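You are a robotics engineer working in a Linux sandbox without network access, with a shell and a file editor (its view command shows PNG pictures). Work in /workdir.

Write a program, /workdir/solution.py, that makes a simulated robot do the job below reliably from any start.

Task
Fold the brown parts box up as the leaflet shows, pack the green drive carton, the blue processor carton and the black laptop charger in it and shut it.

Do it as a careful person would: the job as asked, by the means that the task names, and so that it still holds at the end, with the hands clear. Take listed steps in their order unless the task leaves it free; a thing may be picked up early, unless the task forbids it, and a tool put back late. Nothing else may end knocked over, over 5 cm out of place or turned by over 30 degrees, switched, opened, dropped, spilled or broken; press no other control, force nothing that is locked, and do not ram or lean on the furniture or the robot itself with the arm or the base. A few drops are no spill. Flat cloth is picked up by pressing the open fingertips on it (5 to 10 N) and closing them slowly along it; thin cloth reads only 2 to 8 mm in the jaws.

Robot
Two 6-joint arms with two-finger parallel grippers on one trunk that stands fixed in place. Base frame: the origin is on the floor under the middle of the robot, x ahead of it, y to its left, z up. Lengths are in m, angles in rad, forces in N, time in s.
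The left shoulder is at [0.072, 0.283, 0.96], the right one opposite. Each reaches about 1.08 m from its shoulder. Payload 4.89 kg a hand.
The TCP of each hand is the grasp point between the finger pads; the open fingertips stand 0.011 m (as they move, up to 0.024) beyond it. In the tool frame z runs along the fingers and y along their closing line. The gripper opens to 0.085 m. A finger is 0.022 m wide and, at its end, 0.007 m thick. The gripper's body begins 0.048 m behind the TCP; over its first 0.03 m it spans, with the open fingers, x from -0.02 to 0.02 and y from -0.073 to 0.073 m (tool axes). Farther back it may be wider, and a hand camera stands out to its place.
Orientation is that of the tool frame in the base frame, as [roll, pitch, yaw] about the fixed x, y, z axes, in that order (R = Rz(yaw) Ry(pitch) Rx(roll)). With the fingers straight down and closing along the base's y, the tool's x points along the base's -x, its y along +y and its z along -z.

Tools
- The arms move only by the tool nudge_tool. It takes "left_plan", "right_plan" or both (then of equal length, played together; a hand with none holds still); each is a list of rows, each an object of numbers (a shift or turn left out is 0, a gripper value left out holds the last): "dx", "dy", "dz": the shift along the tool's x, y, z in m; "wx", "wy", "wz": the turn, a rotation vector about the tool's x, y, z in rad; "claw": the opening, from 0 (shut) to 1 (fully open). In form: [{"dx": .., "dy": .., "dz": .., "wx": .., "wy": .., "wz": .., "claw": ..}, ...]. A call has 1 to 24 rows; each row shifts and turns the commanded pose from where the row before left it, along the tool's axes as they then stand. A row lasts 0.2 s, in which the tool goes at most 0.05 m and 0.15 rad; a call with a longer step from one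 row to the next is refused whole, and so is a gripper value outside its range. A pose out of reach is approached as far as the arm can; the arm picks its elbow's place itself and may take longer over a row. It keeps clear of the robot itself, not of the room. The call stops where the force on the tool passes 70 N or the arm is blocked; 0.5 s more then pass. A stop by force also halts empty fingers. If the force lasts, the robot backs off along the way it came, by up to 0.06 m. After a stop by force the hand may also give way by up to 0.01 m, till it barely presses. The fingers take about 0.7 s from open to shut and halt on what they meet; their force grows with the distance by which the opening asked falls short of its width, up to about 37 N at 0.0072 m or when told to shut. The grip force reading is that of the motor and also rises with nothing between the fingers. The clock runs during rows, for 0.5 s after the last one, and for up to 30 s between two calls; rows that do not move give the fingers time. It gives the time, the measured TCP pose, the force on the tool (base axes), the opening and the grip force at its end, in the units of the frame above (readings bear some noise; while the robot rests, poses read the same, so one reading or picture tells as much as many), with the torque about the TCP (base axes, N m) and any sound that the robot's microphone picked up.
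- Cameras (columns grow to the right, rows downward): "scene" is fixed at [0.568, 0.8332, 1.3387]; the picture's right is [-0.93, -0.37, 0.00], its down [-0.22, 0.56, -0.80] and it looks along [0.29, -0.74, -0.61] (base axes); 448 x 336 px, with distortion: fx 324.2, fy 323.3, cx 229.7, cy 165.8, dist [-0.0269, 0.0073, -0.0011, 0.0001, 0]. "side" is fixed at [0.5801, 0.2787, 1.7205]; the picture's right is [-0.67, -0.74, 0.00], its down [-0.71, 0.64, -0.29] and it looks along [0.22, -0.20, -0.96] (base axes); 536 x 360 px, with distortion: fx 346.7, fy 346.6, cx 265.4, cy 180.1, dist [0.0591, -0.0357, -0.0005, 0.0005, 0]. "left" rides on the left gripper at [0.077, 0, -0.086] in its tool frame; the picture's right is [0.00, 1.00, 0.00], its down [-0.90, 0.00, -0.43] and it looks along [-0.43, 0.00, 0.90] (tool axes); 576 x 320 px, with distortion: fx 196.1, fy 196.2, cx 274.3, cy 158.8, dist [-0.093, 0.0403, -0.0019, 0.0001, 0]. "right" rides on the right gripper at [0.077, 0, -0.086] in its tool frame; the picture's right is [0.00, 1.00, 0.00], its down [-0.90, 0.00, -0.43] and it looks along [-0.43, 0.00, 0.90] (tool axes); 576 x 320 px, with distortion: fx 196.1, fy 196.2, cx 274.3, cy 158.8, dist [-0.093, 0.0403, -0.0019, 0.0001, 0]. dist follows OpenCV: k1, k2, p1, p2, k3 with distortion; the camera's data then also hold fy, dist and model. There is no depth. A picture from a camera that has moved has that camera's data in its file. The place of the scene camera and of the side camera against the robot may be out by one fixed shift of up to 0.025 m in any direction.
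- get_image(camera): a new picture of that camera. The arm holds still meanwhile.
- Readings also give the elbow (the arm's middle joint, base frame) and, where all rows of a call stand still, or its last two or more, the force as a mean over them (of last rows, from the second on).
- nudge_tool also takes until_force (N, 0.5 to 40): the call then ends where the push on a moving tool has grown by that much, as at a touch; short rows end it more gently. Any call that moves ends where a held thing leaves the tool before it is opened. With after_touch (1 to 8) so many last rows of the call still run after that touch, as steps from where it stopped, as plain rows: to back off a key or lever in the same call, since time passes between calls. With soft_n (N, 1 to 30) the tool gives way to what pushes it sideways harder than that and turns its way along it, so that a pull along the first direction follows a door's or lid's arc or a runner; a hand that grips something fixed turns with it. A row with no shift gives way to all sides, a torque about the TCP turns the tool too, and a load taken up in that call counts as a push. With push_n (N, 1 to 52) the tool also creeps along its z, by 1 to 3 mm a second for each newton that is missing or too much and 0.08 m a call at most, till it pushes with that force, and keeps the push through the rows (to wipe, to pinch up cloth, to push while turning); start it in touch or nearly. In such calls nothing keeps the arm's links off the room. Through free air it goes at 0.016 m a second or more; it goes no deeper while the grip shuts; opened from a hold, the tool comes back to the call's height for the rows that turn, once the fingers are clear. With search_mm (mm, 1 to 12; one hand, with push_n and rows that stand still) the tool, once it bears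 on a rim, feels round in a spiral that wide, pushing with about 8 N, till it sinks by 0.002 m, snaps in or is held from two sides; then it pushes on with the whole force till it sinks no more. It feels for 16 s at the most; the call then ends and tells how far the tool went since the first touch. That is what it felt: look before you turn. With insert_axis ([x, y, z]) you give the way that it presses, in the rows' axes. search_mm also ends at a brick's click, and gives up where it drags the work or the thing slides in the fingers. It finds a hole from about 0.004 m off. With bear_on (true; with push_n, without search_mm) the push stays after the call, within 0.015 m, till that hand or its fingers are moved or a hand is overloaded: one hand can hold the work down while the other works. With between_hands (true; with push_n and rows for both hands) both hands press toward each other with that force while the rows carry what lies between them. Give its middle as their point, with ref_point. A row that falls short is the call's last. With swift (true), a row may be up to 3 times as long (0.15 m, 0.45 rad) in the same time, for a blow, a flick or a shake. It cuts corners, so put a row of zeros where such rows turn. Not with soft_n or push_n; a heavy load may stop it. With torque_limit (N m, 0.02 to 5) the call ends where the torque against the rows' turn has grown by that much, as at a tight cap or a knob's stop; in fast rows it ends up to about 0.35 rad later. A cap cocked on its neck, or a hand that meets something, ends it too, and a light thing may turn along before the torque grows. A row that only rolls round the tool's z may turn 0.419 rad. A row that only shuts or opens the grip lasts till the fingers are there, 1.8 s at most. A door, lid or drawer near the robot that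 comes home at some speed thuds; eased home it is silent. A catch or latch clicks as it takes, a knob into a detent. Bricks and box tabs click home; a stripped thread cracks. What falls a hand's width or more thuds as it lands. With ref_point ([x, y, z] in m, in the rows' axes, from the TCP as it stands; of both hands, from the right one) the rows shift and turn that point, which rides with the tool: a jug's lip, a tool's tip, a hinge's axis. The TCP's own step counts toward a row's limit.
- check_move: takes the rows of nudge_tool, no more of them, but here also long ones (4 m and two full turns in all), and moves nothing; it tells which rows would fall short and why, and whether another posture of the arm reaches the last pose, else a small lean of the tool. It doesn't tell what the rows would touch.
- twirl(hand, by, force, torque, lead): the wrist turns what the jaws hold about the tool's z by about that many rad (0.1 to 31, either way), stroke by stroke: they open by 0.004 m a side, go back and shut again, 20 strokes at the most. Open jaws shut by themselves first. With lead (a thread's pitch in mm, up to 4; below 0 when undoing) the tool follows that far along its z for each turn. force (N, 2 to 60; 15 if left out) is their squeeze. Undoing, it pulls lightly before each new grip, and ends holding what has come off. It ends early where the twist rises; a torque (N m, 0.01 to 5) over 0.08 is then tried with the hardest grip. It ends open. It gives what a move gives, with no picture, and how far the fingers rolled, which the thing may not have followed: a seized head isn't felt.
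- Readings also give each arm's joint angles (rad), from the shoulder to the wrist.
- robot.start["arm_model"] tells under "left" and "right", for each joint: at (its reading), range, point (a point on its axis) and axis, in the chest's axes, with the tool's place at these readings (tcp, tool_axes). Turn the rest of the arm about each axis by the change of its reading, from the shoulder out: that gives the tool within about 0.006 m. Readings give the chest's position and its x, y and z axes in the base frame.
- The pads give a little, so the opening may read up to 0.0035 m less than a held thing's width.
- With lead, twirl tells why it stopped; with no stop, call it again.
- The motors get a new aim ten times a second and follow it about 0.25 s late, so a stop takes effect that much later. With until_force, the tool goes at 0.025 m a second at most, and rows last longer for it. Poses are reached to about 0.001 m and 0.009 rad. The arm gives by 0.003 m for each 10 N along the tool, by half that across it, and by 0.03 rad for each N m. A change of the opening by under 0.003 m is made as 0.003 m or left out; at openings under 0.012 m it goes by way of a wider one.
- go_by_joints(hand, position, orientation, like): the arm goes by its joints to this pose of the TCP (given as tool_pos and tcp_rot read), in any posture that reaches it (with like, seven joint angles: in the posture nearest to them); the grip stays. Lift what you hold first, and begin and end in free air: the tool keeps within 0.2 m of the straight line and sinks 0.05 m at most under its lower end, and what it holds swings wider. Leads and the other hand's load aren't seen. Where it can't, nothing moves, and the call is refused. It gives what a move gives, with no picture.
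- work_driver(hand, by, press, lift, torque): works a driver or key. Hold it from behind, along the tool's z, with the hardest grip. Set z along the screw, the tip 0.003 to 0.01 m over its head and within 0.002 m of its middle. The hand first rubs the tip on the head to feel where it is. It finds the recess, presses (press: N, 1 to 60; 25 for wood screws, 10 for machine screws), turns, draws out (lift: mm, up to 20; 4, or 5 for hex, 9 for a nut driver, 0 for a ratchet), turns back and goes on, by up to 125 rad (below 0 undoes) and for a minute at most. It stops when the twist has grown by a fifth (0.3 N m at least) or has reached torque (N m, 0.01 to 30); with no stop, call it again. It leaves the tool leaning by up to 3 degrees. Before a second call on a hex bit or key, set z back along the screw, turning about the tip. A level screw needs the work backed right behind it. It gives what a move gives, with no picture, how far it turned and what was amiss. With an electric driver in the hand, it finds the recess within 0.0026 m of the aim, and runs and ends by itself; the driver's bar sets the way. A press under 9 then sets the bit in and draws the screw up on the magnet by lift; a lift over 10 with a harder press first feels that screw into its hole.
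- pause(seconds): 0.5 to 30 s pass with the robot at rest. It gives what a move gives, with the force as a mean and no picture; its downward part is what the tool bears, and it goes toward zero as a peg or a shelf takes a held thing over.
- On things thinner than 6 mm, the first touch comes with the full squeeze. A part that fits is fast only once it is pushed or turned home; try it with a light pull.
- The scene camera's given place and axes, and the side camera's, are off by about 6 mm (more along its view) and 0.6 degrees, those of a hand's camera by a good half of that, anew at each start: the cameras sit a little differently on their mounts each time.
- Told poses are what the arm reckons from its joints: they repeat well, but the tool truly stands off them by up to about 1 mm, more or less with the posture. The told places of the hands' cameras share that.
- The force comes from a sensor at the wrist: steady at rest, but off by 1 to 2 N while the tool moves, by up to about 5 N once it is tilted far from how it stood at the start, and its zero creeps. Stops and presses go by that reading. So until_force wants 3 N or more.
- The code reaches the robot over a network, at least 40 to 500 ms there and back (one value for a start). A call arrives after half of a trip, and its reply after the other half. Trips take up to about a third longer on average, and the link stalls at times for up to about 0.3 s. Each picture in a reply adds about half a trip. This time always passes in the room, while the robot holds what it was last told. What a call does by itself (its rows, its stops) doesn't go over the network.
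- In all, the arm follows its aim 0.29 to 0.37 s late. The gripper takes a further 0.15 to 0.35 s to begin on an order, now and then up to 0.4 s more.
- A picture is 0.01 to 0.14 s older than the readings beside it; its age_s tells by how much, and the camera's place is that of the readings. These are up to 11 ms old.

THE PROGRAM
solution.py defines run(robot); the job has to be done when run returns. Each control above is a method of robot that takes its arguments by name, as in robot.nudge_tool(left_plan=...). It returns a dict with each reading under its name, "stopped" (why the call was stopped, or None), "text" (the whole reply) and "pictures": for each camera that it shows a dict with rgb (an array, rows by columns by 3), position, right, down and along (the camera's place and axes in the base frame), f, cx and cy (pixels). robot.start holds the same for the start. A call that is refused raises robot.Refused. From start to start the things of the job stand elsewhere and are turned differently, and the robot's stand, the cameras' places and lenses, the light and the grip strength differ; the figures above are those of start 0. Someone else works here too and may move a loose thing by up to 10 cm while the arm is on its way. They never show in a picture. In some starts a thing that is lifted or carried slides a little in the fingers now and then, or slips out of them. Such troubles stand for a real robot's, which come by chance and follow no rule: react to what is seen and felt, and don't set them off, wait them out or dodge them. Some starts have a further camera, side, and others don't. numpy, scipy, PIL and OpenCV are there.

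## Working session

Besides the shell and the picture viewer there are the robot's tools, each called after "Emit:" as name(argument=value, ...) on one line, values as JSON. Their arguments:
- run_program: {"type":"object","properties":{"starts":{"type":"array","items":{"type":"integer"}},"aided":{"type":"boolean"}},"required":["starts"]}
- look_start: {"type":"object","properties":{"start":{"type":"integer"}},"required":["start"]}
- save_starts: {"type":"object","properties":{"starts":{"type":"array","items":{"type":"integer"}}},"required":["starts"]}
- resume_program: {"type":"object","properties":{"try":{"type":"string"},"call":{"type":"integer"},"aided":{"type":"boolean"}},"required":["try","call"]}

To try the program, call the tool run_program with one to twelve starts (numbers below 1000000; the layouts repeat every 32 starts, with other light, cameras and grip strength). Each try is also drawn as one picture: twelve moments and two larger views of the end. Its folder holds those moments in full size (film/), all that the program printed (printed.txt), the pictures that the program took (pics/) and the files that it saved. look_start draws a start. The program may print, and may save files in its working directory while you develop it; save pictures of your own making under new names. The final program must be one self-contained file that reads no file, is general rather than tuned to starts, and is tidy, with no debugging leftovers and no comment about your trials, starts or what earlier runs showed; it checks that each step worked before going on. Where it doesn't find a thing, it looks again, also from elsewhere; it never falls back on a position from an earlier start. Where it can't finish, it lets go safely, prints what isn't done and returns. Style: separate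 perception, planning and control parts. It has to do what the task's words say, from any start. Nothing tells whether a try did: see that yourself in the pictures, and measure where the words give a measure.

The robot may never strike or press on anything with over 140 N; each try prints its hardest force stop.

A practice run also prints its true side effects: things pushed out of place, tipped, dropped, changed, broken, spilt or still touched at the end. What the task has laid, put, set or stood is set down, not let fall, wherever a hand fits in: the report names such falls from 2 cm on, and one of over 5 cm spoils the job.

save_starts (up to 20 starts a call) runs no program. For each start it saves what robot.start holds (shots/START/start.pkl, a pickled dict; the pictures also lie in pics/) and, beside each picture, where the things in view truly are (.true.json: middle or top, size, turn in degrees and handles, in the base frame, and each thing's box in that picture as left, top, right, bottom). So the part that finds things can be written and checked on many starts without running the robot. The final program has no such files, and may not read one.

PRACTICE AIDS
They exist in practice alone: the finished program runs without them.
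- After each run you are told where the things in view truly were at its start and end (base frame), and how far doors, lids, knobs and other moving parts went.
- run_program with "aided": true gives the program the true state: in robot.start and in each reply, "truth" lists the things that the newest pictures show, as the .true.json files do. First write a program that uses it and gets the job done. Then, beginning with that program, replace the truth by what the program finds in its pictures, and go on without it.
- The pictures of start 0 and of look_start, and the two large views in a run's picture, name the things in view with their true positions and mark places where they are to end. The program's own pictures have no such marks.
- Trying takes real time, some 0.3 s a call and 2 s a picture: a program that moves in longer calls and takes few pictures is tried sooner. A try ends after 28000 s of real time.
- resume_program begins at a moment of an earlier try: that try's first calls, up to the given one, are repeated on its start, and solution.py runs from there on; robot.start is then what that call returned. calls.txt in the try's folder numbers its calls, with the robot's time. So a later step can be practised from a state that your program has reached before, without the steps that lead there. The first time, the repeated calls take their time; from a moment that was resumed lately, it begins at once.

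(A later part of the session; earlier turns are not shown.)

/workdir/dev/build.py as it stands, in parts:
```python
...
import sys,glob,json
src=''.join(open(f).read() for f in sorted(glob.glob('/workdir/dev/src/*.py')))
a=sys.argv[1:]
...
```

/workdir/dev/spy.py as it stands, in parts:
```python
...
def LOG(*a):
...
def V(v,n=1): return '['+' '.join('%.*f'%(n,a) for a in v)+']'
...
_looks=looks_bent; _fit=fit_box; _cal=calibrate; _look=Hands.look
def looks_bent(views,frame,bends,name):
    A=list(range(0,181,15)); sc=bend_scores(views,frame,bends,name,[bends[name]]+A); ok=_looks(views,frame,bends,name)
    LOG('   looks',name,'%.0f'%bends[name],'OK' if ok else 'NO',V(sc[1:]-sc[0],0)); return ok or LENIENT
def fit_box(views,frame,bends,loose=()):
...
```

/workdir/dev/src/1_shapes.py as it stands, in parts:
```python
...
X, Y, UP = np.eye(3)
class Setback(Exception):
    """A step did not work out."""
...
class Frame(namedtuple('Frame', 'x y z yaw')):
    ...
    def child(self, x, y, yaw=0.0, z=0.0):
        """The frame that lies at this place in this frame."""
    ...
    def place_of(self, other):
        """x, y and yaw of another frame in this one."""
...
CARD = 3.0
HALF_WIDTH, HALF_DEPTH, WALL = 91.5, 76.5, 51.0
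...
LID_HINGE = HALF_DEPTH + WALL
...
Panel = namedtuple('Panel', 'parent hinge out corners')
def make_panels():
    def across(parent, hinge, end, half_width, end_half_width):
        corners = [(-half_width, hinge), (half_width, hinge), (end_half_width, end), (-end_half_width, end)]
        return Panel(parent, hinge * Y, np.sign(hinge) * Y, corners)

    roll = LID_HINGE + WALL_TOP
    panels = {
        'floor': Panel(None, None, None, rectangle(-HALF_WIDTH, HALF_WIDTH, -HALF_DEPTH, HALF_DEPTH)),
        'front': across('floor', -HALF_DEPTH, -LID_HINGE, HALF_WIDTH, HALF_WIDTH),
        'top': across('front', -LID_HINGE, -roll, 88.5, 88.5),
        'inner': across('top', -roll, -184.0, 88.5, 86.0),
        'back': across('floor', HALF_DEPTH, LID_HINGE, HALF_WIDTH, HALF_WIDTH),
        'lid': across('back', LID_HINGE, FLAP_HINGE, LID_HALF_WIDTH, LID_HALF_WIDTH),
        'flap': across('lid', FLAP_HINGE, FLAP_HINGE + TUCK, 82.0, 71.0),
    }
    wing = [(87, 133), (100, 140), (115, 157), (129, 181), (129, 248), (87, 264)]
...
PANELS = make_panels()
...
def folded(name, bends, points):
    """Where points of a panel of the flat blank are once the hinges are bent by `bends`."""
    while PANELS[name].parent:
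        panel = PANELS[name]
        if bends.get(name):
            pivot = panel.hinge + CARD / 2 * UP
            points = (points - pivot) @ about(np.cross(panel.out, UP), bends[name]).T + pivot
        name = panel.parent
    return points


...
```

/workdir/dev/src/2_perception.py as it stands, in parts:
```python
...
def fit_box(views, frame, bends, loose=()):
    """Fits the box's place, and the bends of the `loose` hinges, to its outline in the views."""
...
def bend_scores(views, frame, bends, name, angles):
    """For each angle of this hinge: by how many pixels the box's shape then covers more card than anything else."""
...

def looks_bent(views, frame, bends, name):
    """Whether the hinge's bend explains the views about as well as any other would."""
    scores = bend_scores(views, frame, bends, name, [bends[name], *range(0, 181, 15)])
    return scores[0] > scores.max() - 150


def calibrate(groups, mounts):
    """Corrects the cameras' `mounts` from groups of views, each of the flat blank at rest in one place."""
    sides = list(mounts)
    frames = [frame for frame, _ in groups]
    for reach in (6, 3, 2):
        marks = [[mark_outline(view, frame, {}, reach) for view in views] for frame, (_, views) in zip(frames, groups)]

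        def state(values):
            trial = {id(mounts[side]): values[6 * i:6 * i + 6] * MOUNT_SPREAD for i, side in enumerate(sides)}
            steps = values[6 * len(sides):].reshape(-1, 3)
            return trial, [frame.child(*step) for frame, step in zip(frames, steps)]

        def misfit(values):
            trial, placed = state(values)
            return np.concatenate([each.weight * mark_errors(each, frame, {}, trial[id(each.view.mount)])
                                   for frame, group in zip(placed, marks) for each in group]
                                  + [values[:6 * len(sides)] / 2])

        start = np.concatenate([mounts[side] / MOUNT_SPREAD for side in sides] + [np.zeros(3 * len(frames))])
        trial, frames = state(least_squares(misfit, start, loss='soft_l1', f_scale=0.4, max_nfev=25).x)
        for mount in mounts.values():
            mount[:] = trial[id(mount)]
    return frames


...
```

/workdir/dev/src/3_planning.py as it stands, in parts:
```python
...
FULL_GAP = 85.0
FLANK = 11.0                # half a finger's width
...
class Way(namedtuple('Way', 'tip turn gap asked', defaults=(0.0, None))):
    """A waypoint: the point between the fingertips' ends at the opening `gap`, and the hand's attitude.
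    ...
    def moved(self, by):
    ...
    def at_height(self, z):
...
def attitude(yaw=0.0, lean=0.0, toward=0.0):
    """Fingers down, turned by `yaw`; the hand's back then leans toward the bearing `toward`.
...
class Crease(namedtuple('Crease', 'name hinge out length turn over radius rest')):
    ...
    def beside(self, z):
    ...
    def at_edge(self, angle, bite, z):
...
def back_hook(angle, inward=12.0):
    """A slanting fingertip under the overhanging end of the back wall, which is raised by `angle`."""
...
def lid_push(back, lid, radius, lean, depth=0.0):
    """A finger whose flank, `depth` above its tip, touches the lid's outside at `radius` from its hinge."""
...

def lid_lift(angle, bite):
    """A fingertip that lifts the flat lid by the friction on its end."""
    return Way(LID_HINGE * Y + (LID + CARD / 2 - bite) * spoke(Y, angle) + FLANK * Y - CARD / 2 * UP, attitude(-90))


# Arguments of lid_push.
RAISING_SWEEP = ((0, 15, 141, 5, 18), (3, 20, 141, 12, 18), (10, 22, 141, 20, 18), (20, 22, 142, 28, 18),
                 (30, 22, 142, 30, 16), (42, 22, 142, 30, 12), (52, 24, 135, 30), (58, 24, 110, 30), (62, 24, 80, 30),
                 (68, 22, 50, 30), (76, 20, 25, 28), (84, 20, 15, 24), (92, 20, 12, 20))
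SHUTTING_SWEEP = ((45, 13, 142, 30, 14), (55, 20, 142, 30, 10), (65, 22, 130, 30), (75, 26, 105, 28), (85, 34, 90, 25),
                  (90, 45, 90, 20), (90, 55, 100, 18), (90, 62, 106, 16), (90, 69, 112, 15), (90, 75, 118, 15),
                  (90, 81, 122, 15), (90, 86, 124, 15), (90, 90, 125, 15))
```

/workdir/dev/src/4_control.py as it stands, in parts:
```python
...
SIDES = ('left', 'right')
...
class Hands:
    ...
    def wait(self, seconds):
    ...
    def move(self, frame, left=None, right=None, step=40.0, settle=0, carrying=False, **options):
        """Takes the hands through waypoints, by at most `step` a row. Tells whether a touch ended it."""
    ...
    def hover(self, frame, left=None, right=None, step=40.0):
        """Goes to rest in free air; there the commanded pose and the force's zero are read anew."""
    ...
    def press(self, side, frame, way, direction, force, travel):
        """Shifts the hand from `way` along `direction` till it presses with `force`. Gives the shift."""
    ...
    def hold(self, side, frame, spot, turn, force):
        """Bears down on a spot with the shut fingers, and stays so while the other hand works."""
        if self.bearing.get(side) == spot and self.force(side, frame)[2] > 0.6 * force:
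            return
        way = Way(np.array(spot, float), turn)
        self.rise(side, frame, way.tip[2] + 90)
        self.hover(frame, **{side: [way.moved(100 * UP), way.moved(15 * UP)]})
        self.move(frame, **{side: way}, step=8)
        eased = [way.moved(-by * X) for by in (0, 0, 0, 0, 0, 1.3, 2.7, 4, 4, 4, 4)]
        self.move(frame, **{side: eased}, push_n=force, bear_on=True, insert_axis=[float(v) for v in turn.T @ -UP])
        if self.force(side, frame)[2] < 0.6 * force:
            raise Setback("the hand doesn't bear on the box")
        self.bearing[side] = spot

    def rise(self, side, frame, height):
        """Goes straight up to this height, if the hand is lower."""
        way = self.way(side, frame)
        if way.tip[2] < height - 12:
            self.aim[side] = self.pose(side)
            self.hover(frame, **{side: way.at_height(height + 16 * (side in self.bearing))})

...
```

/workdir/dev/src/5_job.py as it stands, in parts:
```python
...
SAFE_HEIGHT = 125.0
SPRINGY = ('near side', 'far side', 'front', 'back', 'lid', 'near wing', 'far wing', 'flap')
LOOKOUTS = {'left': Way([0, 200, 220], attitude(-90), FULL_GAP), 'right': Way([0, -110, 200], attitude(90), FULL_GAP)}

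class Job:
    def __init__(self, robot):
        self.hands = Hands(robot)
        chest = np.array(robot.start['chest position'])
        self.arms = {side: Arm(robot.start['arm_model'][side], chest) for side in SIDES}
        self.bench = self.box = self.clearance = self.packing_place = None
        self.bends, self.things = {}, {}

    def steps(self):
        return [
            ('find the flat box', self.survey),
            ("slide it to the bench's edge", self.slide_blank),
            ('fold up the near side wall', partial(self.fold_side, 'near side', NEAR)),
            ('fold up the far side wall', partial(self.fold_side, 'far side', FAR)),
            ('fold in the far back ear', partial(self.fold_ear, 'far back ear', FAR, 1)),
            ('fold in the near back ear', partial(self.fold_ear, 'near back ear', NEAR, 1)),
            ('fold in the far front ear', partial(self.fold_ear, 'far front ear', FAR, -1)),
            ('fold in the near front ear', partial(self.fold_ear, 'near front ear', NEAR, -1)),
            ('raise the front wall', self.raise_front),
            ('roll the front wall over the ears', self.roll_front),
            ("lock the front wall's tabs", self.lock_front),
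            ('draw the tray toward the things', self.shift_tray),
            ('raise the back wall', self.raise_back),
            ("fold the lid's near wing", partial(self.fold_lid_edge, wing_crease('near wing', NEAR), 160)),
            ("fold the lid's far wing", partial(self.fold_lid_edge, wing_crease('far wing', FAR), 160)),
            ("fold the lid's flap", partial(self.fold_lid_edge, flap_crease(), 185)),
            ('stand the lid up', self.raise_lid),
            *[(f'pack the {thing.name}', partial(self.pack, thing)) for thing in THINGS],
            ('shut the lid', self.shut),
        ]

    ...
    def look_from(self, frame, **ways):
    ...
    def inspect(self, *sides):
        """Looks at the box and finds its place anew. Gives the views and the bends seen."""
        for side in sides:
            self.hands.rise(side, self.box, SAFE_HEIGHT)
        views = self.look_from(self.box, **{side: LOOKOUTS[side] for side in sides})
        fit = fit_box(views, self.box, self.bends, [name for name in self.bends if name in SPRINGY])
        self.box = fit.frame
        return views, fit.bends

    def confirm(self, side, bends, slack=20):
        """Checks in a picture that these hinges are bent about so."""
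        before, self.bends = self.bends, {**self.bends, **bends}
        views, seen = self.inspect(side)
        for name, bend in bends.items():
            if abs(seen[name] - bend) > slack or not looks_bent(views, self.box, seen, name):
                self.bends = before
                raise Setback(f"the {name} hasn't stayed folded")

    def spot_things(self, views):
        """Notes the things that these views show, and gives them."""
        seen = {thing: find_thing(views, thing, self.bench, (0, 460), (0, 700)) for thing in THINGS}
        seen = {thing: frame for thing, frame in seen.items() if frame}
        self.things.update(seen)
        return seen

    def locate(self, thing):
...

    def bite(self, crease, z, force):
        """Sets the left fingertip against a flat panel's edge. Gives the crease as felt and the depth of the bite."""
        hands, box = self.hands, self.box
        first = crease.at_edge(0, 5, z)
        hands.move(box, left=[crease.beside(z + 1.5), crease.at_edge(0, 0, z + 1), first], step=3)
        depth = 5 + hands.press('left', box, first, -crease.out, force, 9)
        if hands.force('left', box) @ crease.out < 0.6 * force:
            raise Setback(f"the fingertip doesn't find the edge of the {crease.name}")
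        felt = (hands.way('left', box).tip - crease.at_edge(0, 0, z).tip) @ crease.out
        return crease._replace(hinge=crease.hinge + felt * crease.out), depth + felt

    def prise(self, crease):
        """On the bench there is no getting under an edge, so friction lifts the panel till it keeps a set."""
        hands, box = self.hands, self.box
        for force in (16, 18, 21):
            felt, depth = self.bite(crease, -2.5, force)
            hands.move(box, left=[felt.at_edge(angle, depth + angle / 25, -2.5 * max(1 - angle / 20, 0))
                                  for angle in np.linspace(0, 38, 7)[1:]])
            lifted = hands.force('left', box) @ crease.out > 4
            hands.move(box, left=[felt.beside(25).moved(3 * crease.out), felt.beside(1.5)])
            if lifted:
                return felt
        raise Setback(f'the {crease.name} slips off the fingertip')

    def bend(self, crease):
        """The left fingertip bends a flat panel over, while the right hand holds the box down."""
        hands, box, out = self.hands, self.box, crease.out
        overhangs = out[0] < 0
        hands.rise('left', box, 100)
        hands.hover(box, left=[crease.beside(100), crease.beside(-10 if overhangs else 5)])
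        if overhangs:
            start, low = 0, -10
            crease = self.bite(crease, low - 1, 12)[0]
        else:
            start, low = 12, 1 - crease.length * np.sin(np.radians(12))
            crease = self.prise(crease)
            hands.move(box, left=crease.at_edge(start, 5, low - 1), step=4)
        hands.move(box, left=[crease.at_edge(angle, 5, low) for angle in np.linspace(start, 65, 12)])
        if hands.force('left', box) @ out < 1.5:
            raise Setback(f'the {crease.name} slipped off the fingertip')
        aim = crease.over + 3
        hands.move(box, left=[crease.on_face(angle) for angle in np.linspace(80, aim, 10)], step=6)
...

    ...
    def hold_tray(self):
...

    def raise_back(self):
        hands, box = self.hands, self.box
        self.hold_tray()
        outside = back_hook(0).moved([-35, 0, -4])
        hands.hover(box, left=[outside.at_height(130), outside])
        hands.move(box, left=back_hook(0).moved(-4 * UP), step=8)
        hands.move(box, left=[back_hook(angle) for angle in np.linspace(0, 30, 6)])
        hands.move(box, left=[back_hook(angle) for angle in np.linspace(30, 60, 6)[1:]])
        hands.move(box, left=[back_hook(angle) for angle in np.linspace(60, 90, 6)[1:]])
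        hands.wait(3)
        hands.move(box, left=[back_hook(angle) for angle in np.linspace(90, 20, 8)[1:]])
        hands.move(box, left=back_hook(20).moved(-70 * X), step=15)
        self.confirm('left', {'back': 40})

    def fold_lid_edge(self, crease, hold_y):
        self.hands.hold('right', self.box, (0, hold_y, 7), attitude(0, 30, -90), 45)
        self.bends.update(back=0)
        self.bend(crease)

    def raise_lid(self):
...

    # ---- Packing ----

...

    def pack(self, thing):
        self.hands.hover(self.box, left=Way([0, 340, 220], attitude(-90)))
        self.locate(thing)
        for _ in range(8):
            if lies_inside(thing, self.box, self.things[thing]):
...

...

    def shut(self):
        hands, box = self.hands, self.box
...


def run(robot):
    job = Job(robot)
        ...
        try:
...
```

```bash
cd /workdir && head -22 runs/025*/log.txt | cut -c1-200; sed -n 246,275p dev/xlib.py; cat runs/028_start9/log.txt | cut -c1-220
```

```text
#165 L[0.2 260.2 130.0][-0.2 0.2 -0.2] R[-1.8 -4.3 108.0][-0.8 1.8 -0.2] Ls=90 Rs=90 Lbe=88 Rbe=89 fw=90 wt=80 iw=99 bw=45 lid=13 flap=102 Rw=87 box0 0 1 2 0 
#166 L[-19.9 329.9 170.4][-0.3 -0.2 -0.3] Lw=86 
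#167 R[118.0 -294.5 109.0][-1.1 1.4 -0.1]g61.9 
#169 R[117.7 -293.8 29.2][-1.1 1.0 0.4]g61.9 
down#170 R[118.0 -293.9 2.9][-0.5 0.9 0.1]g61.9 
grip#171 R[118.1 -293.9 3.0][-0.9 1.0 0.2]g48.4 stopped in row 6 (right hand): the held thing left the tool; the commanded pose is now the measured 
lift#172 R[117.7 -294.2 97.3][-1.1 1.0 -0.4]g40.0 
pause#173  
carry#174 R[-44.5 1.7 97.1][-1.0 0.6 -0.5]g40.0 
lower#176 R[-44.1 1.8 21.1][-0.6 1.1 -0.6]g40.0 
set#177 R[-44.1 1.9 6.4][-1.2 1.0 2.0]g40.0 
open#178 R[-44.2 1.9 6.4][-0.9 1.1 0.3]g47.5 box-3 -1 1 1 0 
up#179 R[-44.1 1.8 105.4][-0.6 0.7 -0.6]g47.5 
green drive carton [-47.    1.6  12. ] -89.0 0
#181 R[-2.7 -307.1 105.3][-1.0 0.9 0.0]g77.5 
#183 R[-2.4 -306.9 25.5][-1.3 1.3 -0.5]g77.5 
down#184 R[-2.8 -307.1 1.8][-1.0 1.3 -0.3]g77.5 
grip#185 R[-2.8 -307.0 1.8][-1.0 1.2 -0.5]g53.6 
lift#186 R[-3.0 -307.0 96.4][-0.7 1.0 -0.2]g53.6 
pause#187  
carry#188 R[34.3 28.1 96.7][-0.9 0.7 -0.1]g53.6 
lower#190 R[35.2 28.3 20.0][-0.6 1.0 0.0]g53.6 
def pack(x,name,w,closing,goal,zt,short=1.5):
    t=x.T[name]; p=x.B.T@(np.array(t['centre'])-x.c)*1000; p[2]=zt
    a=t['yaw']-np.degrees(np.arctan2(x.B[1,0],x.B[0,0]))+closing
    a=(a-20+90)%180-90+20
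    R=ori(a); V=ori(90); go=min(85,w+22)
    x.go(right=[x.G(p+[0,0,110],R,go)],wait=2); sync(x,'right'); x.pic('right')
    x.go(right=[x.G(p+[0,0,30],R,go)])
    q=x.G(p,R,w); x.go(right=(q[0],q[1],go/85,q[3]),step=0.008,tag='down')
    x.go(right=(q[0],q[1],(w-short)/85,q[3]),wait=5,tag='grip')
    def H(p,R,g=w-short): q=x.G(p,R,w); return (q[0],q[1],g/85,q[3])
    x.go(right=[H(p+[0,0,20],R),H(p+[0,0,95],R)],step=0.02,tag='lift'); x.pause(1)
    g=np.array([goal[0],goal[1],zt+3.])
    x.go(right=[H(g+[0,0,92],V)],tag='carry',wait=2); x.pic('right')
    x.go(right=[H(g+[0,0,15],V)],step=0.02,tag='lower')
    x.go(right=[H(g+[0,0,0],V)],step=0.004,tag='set')
    x.go(right=[H(g+[0,0,1],V,w+7)]*5,tag='open')
    x.go(right=[H(g+[0,0,100],V,w+7)],step=0.02,tag='up'); x.pic('right')
    t=x.T[name]
    with open('log.txt','a') as o: print(name,x.B.T@(np.array(t['centre'])-x.c)*1000,t['yaw'],t['tilt'],file=o)
== 0 find the flat box (t=0) bench [] box []
#1 look_from:51 L[639.9 330.2 289.6]g85.2 R[640.1 -149.9 289.7]g85.2 Ls=0 Lfe=-0 Lbe=0 wt=-0 iw=-0 bw=-0 lid=0 flap=0 Lw=0 Rw=0 box[754 135 1 5 0] green[766 -129 9 -117 0] blue[646 -146 10 -104 0] black[919 -127 13 103 0
#2 look_from:52  left pic
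#3 look_from:52  right pic
   fit moved [0.0 2.7 -1.3] true [-0.4 0.3 0.3] sup 0.78/744  0.1s
#4 look_from:51 L[750.5 338.9 240.7]g85.2 R[710.0 -121.3 240.6]g85.2 Rbe=0 fw=-0 
#5 look_from:52  left pic
#6 look_from:52  right pic
   fit moved [-2.7 0.0 -1.1] true [-2.1 -0.6 0.2] sup 0.75/484  0.1s
   calib [0.71 -4.30 0.78 -0.54 -0.05 0.08] [2.57 1.75 -6.78 -0.20 0.01 -0.24] true [-0.9 -0.9 0.5] 0.4s
== 1 slide it to the bench's edge (t=6) bench [580.2 -219.4 740.0 -0.1] box [754.8 136.0 740.0 4.5]
#7 look_from:51 L[5.0 178.0 110.0]g85.2 R[-4.5 -51.7 110.2]g85.2 Rfe=-0 box[-1 -1 1 1 0] 
#8 look_from:52  left pic
#9 look_from:52  right pic
   fit moved [-0.6 0.6 0.2] true [-0.3 -1.5 0.4] sup 0.91/395  0.1s
#10 drag:127 L[5.9 176.9 59.6] R[-3.9 -52.5 59.6] 
#11 drag:128 L[6.1 177.1 40.3] R[-4.1 -52.6 40.4] 
#12 drag:129 L[5.7 177.7 4.8] R[-3.5 -52.5 4.1][0.6 0.3 1.1] stopped in row 10 (right hand): touch ies on the row's line, as far along as 
#13 drag:131 L[5.8 177.4 3.0][-2.6 0.0 9.1] R[-3.7 -52.4 3.4][0.6 -1.8 9.5] 
#14 drag:135 L[-86.9 209.1 3.2][2.9 -0.3 10.1] R[-115.8 -20.7 3.6][3.3 -3.1 7.5] box[-91 28 1 -2 0] 
#15 drag:135 L[-97.9 213.2 3.0][4.0 -2.1 10.7] R[-127.1 -16.8 3.5][3.8 -2.8 8.7] box[-101 32 1 -2 0] 
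#16 drag:136 L[-100.0 213.3 29.5] R[-129.5 -15.9 30.3] box[-103 32 2 -2 0] 
#17 look_from:51 L[-3.0 181.1 150.5]g85.2 R[-12.3 -51.0 151.0]g85.2 box[10 -0 2 3 0] 
#18 look_from:52  left pic
#19 look_from:52  right pic
   fit moved [10.0 0.9 3.0] true [-0.2 -1.3 0.2] sup 0.95/624  0.1s
#20 look_from:51 L[3.9 177.6 109.8][-0.2 -0.3 1.2]g85.2 R[-3.3 -52.4 109.4]g85.2 box[-0 -1 2 0 0] 
#21 look_from:52  left pic
#22 look_from:52  right pic
   fit moved [-0.4 -0.2 -0.0] true [0.2 -1.0 0.2] sup 0.87/410  0.1s
#23 drag:127 L[2.9 178.6 59.7] R[-2.2 -51.3 60.0] 
#24 drag:128 L[3.4 178.5 39.9] R[-2.5 -51.8 40.0] 
#25 drag:129 L[3.4 178.2 3.8][-0.4 0.4 1.2] R[-2.6 -51.8 3.9][0.4 0.5 1.4] stopped in row 10 (right hand): touch ies on the row's line, as far along as 
#26 drag:131 L[3.5 178.3 3.1][-2.4 -0.6 11.6] R[-2.5 -51.7 3.4][-1.7 -1.1 10.9] 
#27 drag:135 L[2.4 177.5 3.0][0.9 3.3 9.2] R[-19.4 -52.7 3.4][4.8 -2.1 8.9] box[-4 -2 1 -1 0] 
#28 drag:136 L[1.0 175.6 30.1] R[-23.1 -52.0 29.0] 
#29 look_from:51 L[2.0 176.4 150.9]g85.2 R[-11.1 -51.8 150.2]g85.2 box[5 -1 2 2 0] 
#30 look_from:52  left pic
#31 look_from:52  right pic
   fit moved [4.9 -0.4 1.9] true [-0.1 -1.1 0.2] sup 0.94/624  0.1s
#32 look_from:51 L[-0.4 199.2 219.6]g85.2 R[1.2 -110.1 199.8]g85.2 Rs=0 box[-0 -1 2 0 0] 
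#33 look_from:52  left pic
#34 look_from:52  right pic
   fit moved [0.3 -0.4 -0.2] true [-0.4 -0.7 0.5] sup 0.94/524  0.1s
   calib [0.84 -4.46 0.86 -0.58 -0.06 0.11] [2.74 1.79 -6.79 -0.19 0.00 -0.22] true [-0.3 -0.6 0.5] 0.6s
== 2 fold up the near side wall (t=51) bench [580.2 -219.4 740.1 -0.1] box [644.3 159.6 740.1 1.5]
#35 hold_floor:185 R[-0.8 -49.8 21.7][0.4 0.7 0.9] 
#36 hold_floor:185 R[-0.3 -50.2 7.0] 
#37 hold_floor:185 R[-0.0 -50.1 3.5][-0.3 -1.1 34.8] 
#38 bend:153 L[-159.5 34.9 -10.2] 
#39 bend:156 L[-153.3 35.9 -11.9][-10.6 1.3 0.6] Ls=-2 
#40 bend:168 L[-125.4 35.1 31.1][-5.5 0.6 2.1] Ls=63 box[2 -1 1 -0 0] 
#41 bend:171 L[-71.1 35.4 26.1][-7.2 1.0 9.9] Ls=142 Lfe=-13 Lbe=-13 
#42 bend:177 L[-69.4 35.4 23.8][-8.2 0.6 12.7] Ls=146 Lfe=-24 Lbe=-24 
#43 bend:178 Ls=148 Lfe=-34 Lbe=-34 
#44 bend:180 L[-129.9 36.2 85.3] Ls=88 Lfe=-17 Lbe=-17 
#45 inspect:87 L[-129.5 35.8 125.1] 
#46 look_from:51 L[0.2 199.9 219.2]g85.2 
#47 look_from:52  left pic
   fit moved [2.2 0.2 -0.7] true [-0.5 -0.8 0.2] sup 0.86/346 ns=90 0.1s
   looks near side 90 OK [-85 -152 -163 -137 -60 24 -4 -509 -530 -533 -533 -540 -548]
== 3 fold up the far side wall (t=98) bench [580.2 -219.4 740.1 -0.1] box [646.5 159.8 740.1 0.8]
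#48 bend:153 L[159.5 35.3 5.3] box[-0 -1 1 0 0] 
#49 bend:156 L[152.8 34.4 -0.3][7.9 -1.2 3.0] 
#50 bend:157 L[151.7 35.3 -0.0][11.0 0.7 2.1] 
#51 bend:162 L[141.9 35.9 29.7][9.8 1.8 0.5] Rs=35 box[-2 -1 1 1 0] 
#52 bend:166 L[159.5 34.7 1.8] Rs=12 
#53 bend:167 L[149.6 34.9 0.3][5.5 -0.2 -0.2] 
#54 bend:168 L[124.1 34.8 34.0][5.3 -1.3 2.1] Rs=63 
#55 bend:171 L[70.7 34.5 27.7][5.7 -1.1 8.5] Rs=140 Rfe=-8 Rbe=-8 
#56 bend:177 L[67.8 34.3 24.4][3.6 -0.1 14.6] Rs=145 Rfe=-22 Rbe=-22 
#57 bend:178 Rs=150 Rfe=-40 Rbe=-40 
#58 bend:180 L[128.9 34.4 85.8] Rs=89 Rfe=-19 Rbe=-19 
#59 inspect:87 L[128.8 34.6 125.4] 
#60 look_from:51 L[0.6 201.0 218.9]g85.2 
#61 look_from:52  left pic
   fit moved [-1.8 0.1 0.8] true [-0.7 -0.9 0.4] sup 0.75/365 ns=89 fs=89 0.1s
   looks far side 89 OK [-829 -917 -933 -852 -642 -284 -6 -420 -404 -404 -411 -418 -420]
== 4 fold in the far back ear (t=142) bench [580.2 -219.4 740.1 -0.1] box [644.7 159.9 740.1 1.6]
#62 fold_ear:205 L[152.8 120.2 79.7]g42.4 box[-1 -1 1 0 0] 
#63 fold_ear:206 L[88.5 50.9 18.5]g42.4 Rs=86 Rbe=146 
#64 fold_ear:207 L[89.1 50.2 17.0]g12.0 Rbe=168 
#65 fold_ear:208 L[83.5 103.1 80.6]g42.0 Rbe=92 
#66 inspect:87 L[83.4 102.8 124.9]g42.0 
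#67 look_from:51 L[-0.0 199.5 220.5]g84.8 
#68 look_from:52  left pic
   fit moved [-0.1 -0.1 -0.0] true [-0.6 -0.8 0.4] sup 0.81/376 ns=89 fs=86 fbe=73 0.1s
   looks far back ear 73 OK [-280 -59 -1 0 0 0 0 0 0 0 0 0 -1]
== 5 fold in the near back ear (t=159) bench [580.2 -219.4 740.1 -0.1] box [644.6 159.8 740.1 1.6]
#69 fold_ear:205 L[-154.4 121.0 80.4]g42.0 
#70 fold_ear:206 L[-88.8 51.2 17.4]g42.0 Lbe=144 
#71 fold_ear:207 L[-89.2 51.5 16.0]g12.4 Lbe=166 
#72 fold_ear:208 L[-83.6 102.8 79.3]g42.4 Ls=86 Lbe=97 
#73 inspect:87 L[-83.4 102.8 126.4]g42.4 
#74 look_from:51 L[0.6 199.7 219.4]g85.2 
#75 look_from:52  left pic
   fit moved [-0.1 0.1 -0.0] true [-0.5 -0.9 0.5] sup 0.87/393 ns=87 fs=86 fbe=71 nbe=87 0.1s
   looks near back ear 87 OK [1 0 0 0 0 0 0 0 0 0 0 0 0]
== 6 fold in the far front ear (t=181) bench [580.2 -219.4 740.1 -0.1] box [644.5 159.9 740.1 1.5]
#76 inspect:87 R[-2.6 -48.2 123.2] 
#77 look_from:51 R[0.6 -110.2 200.3]g85.2 
#78 look_from:52  right pic
   fit moved [-1.0 -0.3 0.1] true [0.4 -0.7 0.3] sup 0.79/191 ns=86 fs=85 fbe=99 nbe=103 0.1s
#79 hold_floor:187 L[-10.6 35.6 21.6] 
#80 hold_floor:187 L[-10.8 34.8 6.9] 
#81 hold_floor:187 L[-11.1 34.9 3.4][0.8 -1.0 35.9] 
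#82 fold_ear:205 R[152.7 -121.2 79.5][-0.2 0.0 1.2]g42.4 
#83 fold_ear:206 R[89.3 -51.0 17.4]g42.4 Rfe=146 
#84 fold_ear:207 R[89.0 -50.6 15.3]g13.2 Rs=90 Rfe=167 
#85 fold_ear:208 R[83.7 -102.8 79.2]g42.0 Rs=86 Rfe=91 
#86 inspect:87 R[83.9 -102.7 125.1]g42.0 
#87 look_from:51 R[0.3 -109.9 200.2]g84.8 
#88 look_from:52  right pic
   fit moved [1.5 -0.3 -0.3] true [-1.1 -0.3 0.6] sup 0.83/203 ns=85 fs=87 fbe=98 nbe=108 ffe=83 0.1s
   looks far front ear 83 OK [-488 -179 -32 0 0 0 0 0 0 0 0 0 0]
== 7 fold in the near front ear (t=215) bench [580.2 -219.4 740.1 -0.1] box [645.1 159.4 740.1 1.4]
#89 fold_ear:205 R[-153.7 -120.8 79.8][-0.8 0.9 0.0]g42.0 
#90 fold_ear:206 R[-88.2 -51.8 17.8][1.2 -1.4 0.2]g42.4 Lfe=143 
#91 fold_ear:207 R[-88.2 -50.7 16.3]g15.6 Lfe=160 
#92 fold_ear:208 R[-82.9 -103.9 80.4]g42.4 Lfe=87 
#93 inspect:87 R[-83.0 -103.7 125.0]g42.4 
#94 look_from:51 R[-0.5 -110.4 200.0]g85.2 
#95 look_from:52  right pic
   fit moved [-0.7 0.1 0.1] true [-0.4 -0.5 0.5] sup 0.93/218 ns=84 fs=87 fbe=101 nbe=105 ffe=70 nfe=65 0.2s
   looks near front ear 65 OK [35 25 8 0 0 0 0 0 0 0 0 0 0]
== 8 raise the front wall (t=232) bench [580.2 -219.4 740.1 -0.1] box [644.4 159.5 740.1 1.5]
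#96 raise_front:217 R[-105.1 -164.0 98.5][0.4 3.0 1.6]g24.8 
#97 raise_front:217 R[-119.2 -165.7 0.7][1.0 3.0 1.8]g24.8 
#98 raise_front:218 R[-73.5 -167.0 1.7]g24.8 
#99 raise_front:219 R[-73.7 -166.6 1.5]g5.3 
#100 raise_front:220 R[-73.1 -51.4 82.0][0.6 -3.8 1.6]g6.0 Ls=84 Lfe=93 Rfe=95 fw=91 wt=27 iw=13 
#101 raise_front:222  
#102 raise_front:223 R[-73.7 -123.0 77.8]g5.3 Lfe=87 Rfe=91 fw=52 wt=13 iw=2 
#103 raise_front:224 R[-134.7 -122.6 77.8]g24.4 fw=51 
#104 raise_front:225 R[-0.3 -176.1 149.9][-1.1 -2.9 -1.6] 
#105 look_from:51 R[0.5 -110.6 200.4]g85.2 
#106 look_from:52  right pic
   fit moved [-0.5 -0.0 0.1] true [0.1 -0.5 0.4] sup 0.98/172 ns=84 fs=86 fbe=100 nbe=102 ffe=81 nfe=65 front=52 top=12 0.2s
   looks front 52 OK [-1488 -1366 -843 -291 -1591 -2219 -2202 -2165 -2148 -2135 -2135 -2136 -2136]
   looks top 12 OK [-244 -168 -1011 -1114 -1080 -1021 -991 -984 -983 -981 -981 -981 -984]
== 9 roll the front wall over the ears (t=269) bench [580.2 -219.4 740.1 -0.1] box [643.9 159.5 740.1 1.6]
#107 roll_front:232 R[0.4 -172.5 110.0] 
#108 roll_front:233 R[-0.3 -55.2 77.0][0.2 -2.0 4.5] Lfe=93 Rfe=94 fw=91 wt=38 iw=12 
#109 roll_front:233 R[-0.2 -46.5 41.2][-0.6 -0.2 9.2] Ls=91 Rs=91 wt=99 iw=22 
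#110 roll_front:236 Lfe=91 Rfe=92 iw=24 
#111 roll_front:237 R[-0.3 -97.7 120.1] Ls=89 Lfe=87 fw=52 wt=57 iw=11 
#112 look_from:51 R[-0.1 -109.9 200.2]g84.8 
#113 look_from:52  right pic
   fit moved [-0.4 0.2 -0.1] true [0.4 -0.6 0.5] sup 0.96/149 ns=91 fs=89 fbe=105 nbe=109 ffe=81 nfe=66 front=52 top=44 inner=25 0.3s
   looks front 52 OK [-1870 -702 -524 -132 -509 -1369 -1443 -1474 -1475 -1474 -1475 -1477 -1477]
   looks top 44 OK [-416 -274 -123 -2 -101 -169 -211 -241 -271 -304 -343 -353 -353]
   looks inner 25 OK [-179 -61 -21 -103 -161 -192 -222 -257 -289 -342 -351 -352 -373]
== 10 lock the front wall's tabs (t=294) bench [580.2 -219.4 740.1 -0.1] box [643.5 159.6 740.1 1.5]
#114 lock_front:245 R[-0.6 -128.6 106.4]g48.8 
#115 lock_front:246 R[0.7 -94.2 55.2][0.2 -1.2 0.2]g48.8 fw=69 wt=60 
#116 lock_front:247 R[0.8 -59.5 52.2][-0.8 -2.8 1.9]g49.2 Lfe=90 fw=88 wt=63 
#117 lock_front:249 R[0.8 -57.5 43.2][-0.8 -0.2 1.3]g46.4 fw=90 wt=78 iw=13 
#118 lock_front:249 R[0.7 -58.7 34.6][0.2 -1.1 2.8]g41.5 wt=94 iw=17 
#119 lock_front:249 R[0.6 -62.7 29.4][-0.7 -3.6 7.7]g31.6 wt=98 iw=33 
#120 lock_front:249 R[0.8 -67.0 22.4][1.0 -0.8 1.6]g22.8/4N Rfe=90 iw=57 stopped in row 5 (right hand): the held thing left the tool; the commanded pose is now the measured one
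#121 lock_front:249  
#122 lock_front:250 R[-0.1 -70.2 20.7][-0.4 -4.3 1.4]g29.3/4N iw=60 
#123 lock_front:251 R[-0.2 -72.6 21.8][-1.8 -5.4 4.2]g21.6/20N Lfe=92 Rfe=92 wt=75 iw=93 
#124 lock_front:253 R[0.1 -74.6 22.3][-3.6 -10.8 7.1]g11.5/22N Lfe=90 Rfe=90 wt=70 iw=110 
#125 lock_front:253 R[0.3 -73.6 22.0][-0.6 -5.9 6.0]g9.2/18N 
#126 lock_front:253 R[0.2 -72.7 21.7][-1.0 -0.3 5.3]g11.2/22N iw=108 
#127 lock_front:253 R[0.1 -73.4 21.1][-0.6 -5.4 5.1]g9.6/18N wt=76 iw=104 
#128 lock_front:253 R[0.3 -74.2 21.1][-4.1 -10.0 4.9]g11.2/22N wt=80 iw=101 heard: click, click
#129 lock_front:256 R[0.2 -73.4 20.7][-0.6 -5.0 2.3]g9.6/24N 
#130 lock_front:257 R[0.1 -72.0 21.0][-0.2 -1.4 -0.5]g30.4 
#131 lock_front:258 R[0.0 -71.9 120.7][-0.3 -1.0 -1.1]g30.4 
#132 look_from:51 R[0.2 -109.4 200.5]g85.2 
#133 look_from:52  right pic
   fit moved [0.8 0.7 0.3] true [-0.4 -0.3 0.3] sup 0.88/136 ns=91 fs=90 fbe=99 nbe=106 ffe=86 nfe=85 front=87 top=72 inner=99 0.2s
   looks front 87 OK [-2393 -2067 -1555 -790 -114 -30 -7 -37 -39 -40 -40 -41 -41]
== 11 draw the tray toward the things (t=334) bench [580.2 -219.4 740.1 -0.1] box [644.4 160.4 740.1 1.7]
#134 inspect:87 L[-14.1 32.1 126.2] 
#135 look_from:51 L[0.3 199.9 220.1][-0.6 -0.7 1.5]g85.2 
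#136 look_from:52  left pic
   fit moved [-0.1 -0.1 -0.2] true [-0.3 -0.3 0.4] sup 0.99/360 ns=91 fs=91 fbe=99 nbe=106 ffe=86 nfe=85 front=89 top=104 inner=99 0.2s
#137 pinch_front:266 R[1.0 -73.2 111.4]g35.2 
#138 pinch_front:267 R[0.1 -73.5 23.4]g35.2 
#139 pinch_front:268 R[-0.0 -73.4 22.1]g9.6/24N 
#140 shift_tray:282 R[-9.3 -123.0 22.0]g9.6/25N box[-8 -49 2 -2 0] 
#141 unpinch_front:274 L[-1.2 249.8 220.1]g85.2 R[-0.5 -73.4 22.8]g30.4 iw=99 box[-1 -0 2 0 0] 
#142 unpinch_front:275 R[-1.0 -73.1 111.0]g30.4 
#143 inspect:87 R[-0.9 -73.2 125.1]g30.4 
#144 look_from:51 L[-0.9 200.3 220.4]g85.2 R[-0.3 -109.9 200.3]g85.2 
#145 look_from:52  left pic
#146 look_from:52  right pic
   fit moved [0.1 0.4 0.1] true [-1.1 -0.9 0.0] sup 0.96/496 ns=91 fs=91 fbe=100 nbe=105 ffe=86 nfe=85 front=89 top=126 inner=60 0.5s
== 12 raise the back wall (t=360) bench [580.2 -219.4 740.1 -0.1] box [639.1 110.9 740.1 -0.0]
#147 pinch_front:266 R[-0.1 -72.5 110.9]g35.2 
#148 pinch_front:267 R[-0.1 -73.3 24.1]g35.2 
#149 pinch_front:268 R[-0.0 -73.3 22.3]g9.6/25N 
#150 raise_back:293 L[-113.8 110.3 -23.8][4.5 1.7 0.3] 
#151 raise_back:294 L[-79.9 110.2 -23.7][-2.5 0.1 -0.5] box[1 0 2 -1 0] 
#152 raise_back:295 L[-80.1 110.4 -4.3][-2.6 2.6 -6.3] wt=81 bw=9 box[1 1 9 -1 4] 
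#153 raise_back:296 L[-80.5 102.4 15.4][-4.6 6.9 -6.2] bw=12 box[1 2 17 -1 9] 
#154 raise_back:297 L[-81.4 88.5 33.5][-5.4 7.1 -6.3] R[2.3 -74.8 25.6][5.1 -7.2 6.8]g16.8/24N bw=1 box[2 4 27 -1 16] 
#155 raise_back:298  
#156 raise_back:299 L[-80.3 111.2 -7.9][-1.7 -0.9 -1.2] R[1.1 -73.1 24.6][1.6 1.1 4.1]g10.0/25N box[1 1 8 -2 3] 
#157 raise_back:300 L[-149.1 110.6 -7.2] box[-1 0 6 -1 2] 
#158 unpinch_front:274 R[-0.4 -73.4 23.7]g30.4 box[-1 -1 2 -1 0] 
#159 unpinch_front:275 R[-0.2 -73.5 110.9]g30.4 
#160 inspect:87 L[-149.4 110.4 124.7] 
#161 look_from:51 L[0.5 198.9 220.1][-4.0 -1.8 0.4]g85.2 
#162 look_from:52  left pic
   fit moved [-0.8 -0.4 -0.5] true [-0.2 -0.5 -0.4] sup 0.60/296 ns=92 fs=90 fbe=100 nbe=105 ffe=86 nfe=85 front=90 top=109 inner=60 back=36 0.2s
   looks back 36 NO [6028 4974 1880 -5689 -12708 -14664 -14561 -14503 -14460 -14421 -14243 -13796 -12563]
== end t=398 Ls=90 Rs=90 Lfe=90 Rfe=90 Lbe=97 Rbe=91 fw=90 wt=81 iw=98 bw=-0 lid=0 flap=0 Lw=0 Rw=0
```

```bash
cd /workdir && cat > dev/e.py <<'E'
import sys
def sub(f,a,b,n=1):
    p='/workdir/dev/'+({'1':'src/1_shapes.py','2':'src/2_perception.py','3':'src/3_planning.py','4':'src/4_control.py','5':'src/5_job.py'}.get(f,f)); s=open(p).read()
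    assert s.count(a)==n,(f,s.count(a),a); open(p,'w').write(s.replace(a,b))
def between(f,a,b,new):
    p='/workdir/dev/'+({'1':'src/1_shapes.py','2':'src/2_perception.py','3':'src/3_planning.py','4':'src/4_control.py','5':'src/5_job.py'}.get(f,f)); s=open(p).read()
    assert s.count(a)==1,(f,s.count(a),a); i=s.index(a); j=s.index(b,i+1) if b else len(s); open(p,'w').write(s[:i]+new+s[j:])
E
cp -r dev/src tmp/src_029
python3 - <<'E'
import sys; sys.path.insert(0,'dev')
from e import *
sub('1',"'floor': Panel(None, None, None, rectangle","'floor': Panel(None, HALF_DEPTH * Y, -Y, rectangle")
sub('1','''bent by `bends`."""
    while PANELS[name].parent:''','''bent by `bends`.

    A bend of the floor tips the whole box over the floor's back edge.
    """
    while name:''')
between('2','def looks_bent','def calibrate','''def looks_bent(views, frame, bends, name):
    """Whether no much smaller bend of this hinge explains the views better."""
    scores = bend_scores(views, frame, bends, name, np.arange(bends[name] + 15, -8, -15))
    return scores[:3].max() > scores.max() - 150


''')
between('3','def lid_lift','\n\n# ====',None) if 0 else None
between('3','def lid_lift',None,'''# Arguments of lid_push.
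SHUTTING_SWEEP = ((15, 0, 141, 22, 18), (28, 2, 141, 26, 18), (38, 8, 142, 30, 16), (45, 13, 142, 30, 14),
                  (55, 20, 142, 30, 10), (65, 22, 130, 30), (75, 26, 105, 28), (85, 34, 90, 25), (90, 45, 90, 20),
                  (90, 55, 100, 18), (90, 62, 106, 16), (90, 69, 112, 15), (90, 75, 118, 15), (90, 81, 122, 15),
                  (90, 86, 124, 15), (90, 90, 125, 15))
''')
sub('4','''        self.hover(frame, **{side: [way.moved(100 * UP), way.moved(15 * UP)]})
''','''        self.move(frame, **{side: way.moved(100 * UP)})
        self.hover(frame, **{side: way.moved(15 * UP)}, step=15)
''')
sub('4','''            self.hover(frame, **{side: way.at_height(height + 16 * (side in self.bearing))})''',
'''            bears = side in self.bearing
            self.hover(frame, **{side: way.at_height(height + 16 * bears)}, step=10 if bears else 40)''')
sub('5',"SPRINGY = ('near side', 'far side', 'front', 'back', 'lid', 'near wing', 'far wing', 'flap')","SPRINGY = ('floor', 'near side', 'far side', 'front', 'back', 'lid', 'near wing', 'far wing')")
sub('5',"""            ('stand the lid up', self.raise_lid),
""","")
sub('5',"""            ('shut the lid', self.shut),
""","""            ('push the box fully onto the bench', self.push_in),
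            ('shut the lid', self.shut),
""")
between('5',"        views = self.look_from(self.box, **{side: LOOKOUTS","    def spot_things",'''        views = self.look_from(self.box, **{side: LOOKOUTS[side] for side in sides})
        bends = dict(self.bends)
        if any(spot[1] > LID_HINGE for spot in self.hands.bearing.values()):
            bends['floor'] = bends['back']
        fit = fit_box(views, self.box, bends, [name for name in bends if name in SPRINGY])
        self.box = fit.frame
        return views, fit.bends

    def confirm(self, side, bends):
        """Checks in a picture that these hinges are bent at least about so. Gives the bends seen."""
        before, self.bends = self.bends, {**self.bends, **bends}
        views, seen = self.inspect(side)
        for name, bend in bends.items():
            if not looks_bent(views, self.box, {**seen, name: bend}, name):
                self.bends = before
                raise Setback(f"the {name} hasn't stayed folded")
        return seen

''')
between('5','    def bite','        aim = crease.over + 3','''    def bite(self, crease, z, force):
        """Sets the left fingertip against a flat panel's edge.

        Gives the crease as felt and the depth of the bite, which is None if the panel stands up already.
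        """
        hands, box = self.hands, self.box
        first = crease.at_edge(0, 5, z)
        hands.move(box, left=[crease.beside(z + 1.5), crease.at_edge(0, 0, z + 1), first], step=3)
        depth = 5 + hands.press('left', box, first, -crease.out, force, 9)
        if hands.force('left', box) @ crease.out < 0.4 * force:
            return crease, None
        felt = (hands.way('left', box).tip - crease.at_edge(0, 0, z).tip) @ crease.out
        return crease._replace(hinge=crease.hinge + felt * crease.out), depth + felt

    def prise(self, crease):
        """On the bench there is no getting under an edge, so friction lifts the panel till it keeps a set."""
        hands, box = self.hands, self.box
        for force in (16, 18, 21):
            felt, depth = self.bite(crease, -2.5, force)
            if depth is None:
                return crease, None
            hands.move(box, left=[felt.at_edge(angle, depth + angle / 25, -2.5 * max(1 - angle / 20, 0))
                                  for angle in np.linspace(0, 38, 7)[1:]])
            lifted = hands.force('left', box) @ crease.out > 4
            hands.move(box, left=[felt.beside(25).moved(3 * crease.out), felt.beside(1.5)])
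            if lifted:
                return felt, depth
        raise Setback(f'the {crease.name} slips off the fingertip')

    def bend(self, crease):
        """The left fingertip bends a flat panel over, while the right hand holds the box down."""
        hands, box, out = self.hands, self.box, crease.out
        overhangs = out[0] < 0
        hands.rise('left', box, 100)
        hands.hover(box, left=[crease.beside(100), crease.beside(-10 if overhangs else 5)])
        if overhangs:
            start, low = 0, -10
            crease, depth = self.bite(crease, low - 1, 12)
        else:
            start, low = 12, 1 - crease.length * np.sin(np.radians(12))
            crease, depth = self.prise(crease)
            hands.move(box, left=crease.at_edge(start, 5, low - 1), step=4)
        hands.move(box, left=[crease.at_edge(angle, 5, low) for angle in np.linspace(start, 65, 12)])
        if depth is not None and hands.force('left', box) @ out < 1.5:
            raise Setback(f'the {crease.name} slipped off the fingertip')
''')
between('5','    def raise_back','    # ---- Packing','''    def raise_back(self):
        """A slanting fingertip hooks under the back wall's overhanging end and swings it up."""
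        hands, box = self.hands, self.box
        self.hold_tray()
        outside = back_hook(0).moved([-35, 0, -4])
        hands.hover(box, left=[outside.at_height(130), outside])
        hands.move(box, left=back_hook(0).moved(-4 * UP), step=8)
        hands.move(box, left=[back_hook(angle) for angle in np.linspace(0, 78, 14)])
        hands.wait(5)
        hands.move(box, left=[back_hook(angle) for angle in np.linspace(78, 20, 8)[1:]])
        hands.move(box, left=back_hook(20).moved(-70 * X), step=15)
        self.bends['back'] = self.confirm('left', {'back': 35})['back']

    def fold_lid_edge(self, crease, hold_y):
        """The right fingertip presses the lid flat on the bench; the empty tray tips up meanwhile."""
        self.hands.hold('right', self.box, (0, hold_y, 7), attitude(0, 30, -90), 45)
        self.bend(crease)

''')
sub('5',"""        self.hands.hover(self.box, left=Way([0, 340, 220], attitude(-90)))
        self.locate(thing)
""","""        self.hands.hover(self.box, left=PARKED)
        if self.hands.bearing:
            self.hands.rise('right', self.box, 170)
            self.inspect('right')
        self.locate(thing)
""")
sub('5',"\n\nclass Job:","PARKED = Way([0, 340, 220], attitude(-90))\n\n\nclass Job:")
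between('5','    def shut(self)','def run(robot)','''    def push_in(self):
        """Both open fingertips push the near side wall till the box no longer hangs over the edge."""
        hands, bench = self.hands, self.bench
        x, y, _ = bench.place_of(self.box)
        way = Way(np.array([-HALF_WIDTH - CARD / 2 - FLANK, 0, 14]), attitude(), FULL_GAP)
        outside = way.moved(-14 * X)
        hands.hover(self.box, right=[outside.at_height(SAFE_HEIGHT), outside.at_height(70)])
        hands.move(self.box, right=outside, step=15)
        goal = bench.child(max(x, HALF_WIDTH + 14), y)
        hands.move(goal, right=way, step=5, settle=1)
        self.box = goal
        hands.move(goal, right=[outside, outside.at_height(SAFE_HEIGHT)], step=20)
        self.inspect(*SIDES)
        if bench.place_of(self.box)[0] < HALF_WIDTH + 4:
            raise Setback("the box didn't follow the fingers")

    def shut(self):
        hands, box = self.hands, self.box
        hands.hold('right', box, (0, -83, 54), attitude(90, 30, -90), 20)
        sweep = [lid_push(*stop) for stop in SHUTTING_SWEEP]
        behind = sweep[0].moved(25 * Y)
        hands.hover(box, left=[behind.at_height(220), behind])
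        if hands.move(box, left=sweep, step=8, until_force=9):
            raise Setback("the lid's edges catch on the walls")
        hands.press('left', box, sweep[-1], -UP, 8, 12)
        hands.wait(30)
        hands.rise('left', box, 200)
        self.confirm('right', {'back': 88, 'lid': 90})


''')
sub('spy.py',"""    A=list(range(0,181,15)); sc=bend_scores(views,frame,bends,name,[bends[name]]+A); ok=_looks(views,frame,bends,name)
    LOG('   looks',name,'%.0f'%bends[name],'OK' if ok else 'NO',V(sc[1:]-sc[0],0)); return ok or LENIENT""",
"""    sc=bend_scores(views,frame,bends,name,np.arange(bends[name]+15,-8,-15)); ok=_looks(views,frame,bends,name)
    LOG('   looks',name,'%.0f'%bends[name],'OK' if ok else 'NO',V(sc-sc[:3].max(),0)); return ok or LENIENT""")
E
python3 dev/build.py 21 028_start9 12 lenient; grep -n "PARKED" solution.py
```

```text
resume 028_start9 call 146
1076:PARKED = Way([0, 340, 220], attitude(-90))
1443:        self.hands.hover(self.box, left=PARKED)
```

Emit:
resume_program(try="028_start9", call=146, aided=true)

```text
start 9: the program ran to its end; ended at 756 s after 153 calls; force stops 0; side effects: parts box on the floor; parcel drive was dropped, not set down; parcel processor was dropped, not set down; green drive carton was let fall 6 cm into its place; blue processor carton was let fall 7 cm into its place; picture: runs/030_start9/film.png
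truly, at the start (base frame, m): brown parts box middle [0.754, 0.135, 0.741], turned 5.0 degrees; green drive carton middle [0.766, -0.129, 0.749], turned -117.0 degrees; brown parts box inside top [0.754, 0.137, 0.743], turned 5.0 degrees; blue processor carton middle [0.646, -0.146, 0.75], turned -104.0 degrees; black laptop charger middle [0.919, -0.127, 0.753], turned 103.0 degrees; brown parts box lid middle [0.739, 0.334, 0.741], turned to 0.0 degrees (shut 90.0, open 0.0); brown parts box lid flap middle [0.731, 0.426, 0.741], turned to 0.0 degrees (shut 90.0, open 0.0); brown parts box left lid wing middle [0.632, 0.329, 0.741], turned to 0.0 degrees (shut 90.0, open 0.0); large fan rotor middle [0.91, -0.38, 0.961], turned to 0.0 degrees (shut 0.0, open 360.0); large case fan middle [0.91, -0.38, 0.96], turned -90.0 degrees; brown parts box back wall middle [0.746, 0.237, 0.741], turned to -0.0 degrees (shut 90.0, open 0.0); brown parts box right lid wing middle [0.844, 0.346, 0.741], turned to 0.0 degrees (shut 90.0, open 0.0); brown parts box left back ear middle [0.63, 0.228, 0.741], turned to 0.0 degrees (shut 90.0, open 0.0); dirty fan middle [0.66, 0.56, 0.752], turned -90.0 degrees; brown parts box right back ear middle [0.863, 0.246, 0.741], turned to 0.0 degrees (shut 90.0, open 0.0); small fan rotor middle [0.91, -0.52, 0.961], turned to 0.0 degrees (shut 0.0, open 360.0)
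truly, at the end (base frame, m): brown parts box middle [0.081, 0.292, 0.049], turned 35.0 degrees; green drive carton middle [0.637, 0.085, 0.749], turned -52.0 degrees; brown parts box inside top [0.08, 0.294, 0.049], turned 35.0 degrees; blue processor carton middle [0.678, 0.154, 0.75], turned -54.0 degrees; black laptop charger middle [0.772, 0.033, 0.753], turned -142.0 degrees; leaflet middle [1.069, 0.166, 0.873], turned -84.0 degrees; large case fan middle [0.91, -0.38, 0.96], turned -90.0 degrees; large fan rotor middle [0.91, -0.38, 0.961], turned to 0.0 degrees (shut 0.0, open 360.0)
truly, parts that move: brown parts box lid turns from 90 (shut) to 0 (open) degrees: 0 at the start, -10.8 to 0.1 on the way, -0 at the end; brown parts box lid flap turns from 90 (shut) to 0 (open) degrees: 0 at the start, 0 to 169.8 on the way, 102.1 at the end; brown parts box left lid wing turns from 90 (shut) to 0 (open) degrees: 0 at the start, -7.6 to 147.1 on the way, 87.8 at the end; large fan rotor turns from 0 (shut) to 360 (open) degrees: 0 at the start, 0 to 0 on the way, 0 at the end; brown parts box back wall turns from 90 (shut) to 0 (open) degrees: -0 at the start, -0.1 to 82.6 on the way, 34.9 at the end; brown parts box right lid wing turns from 90 (shut) to 0 (open) degrees: 0 at the start, 0 to 144.7 on the way, 86.3 at the end; brown parts box left back ear turns from 90 (shut) to 0 (open) degrees: 0 at the start, 0 to 97 on the way, 96.2 at the end; brown parts box right back ear turns from 90 (shut) to 0 (open) degrees: 0 at the start, 0 to 91.5 on the way, 90.7 at the end
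Trying again, as the green drive carton has left the fingers.
Trying again, as the blue processor carton has left the fingers.
```

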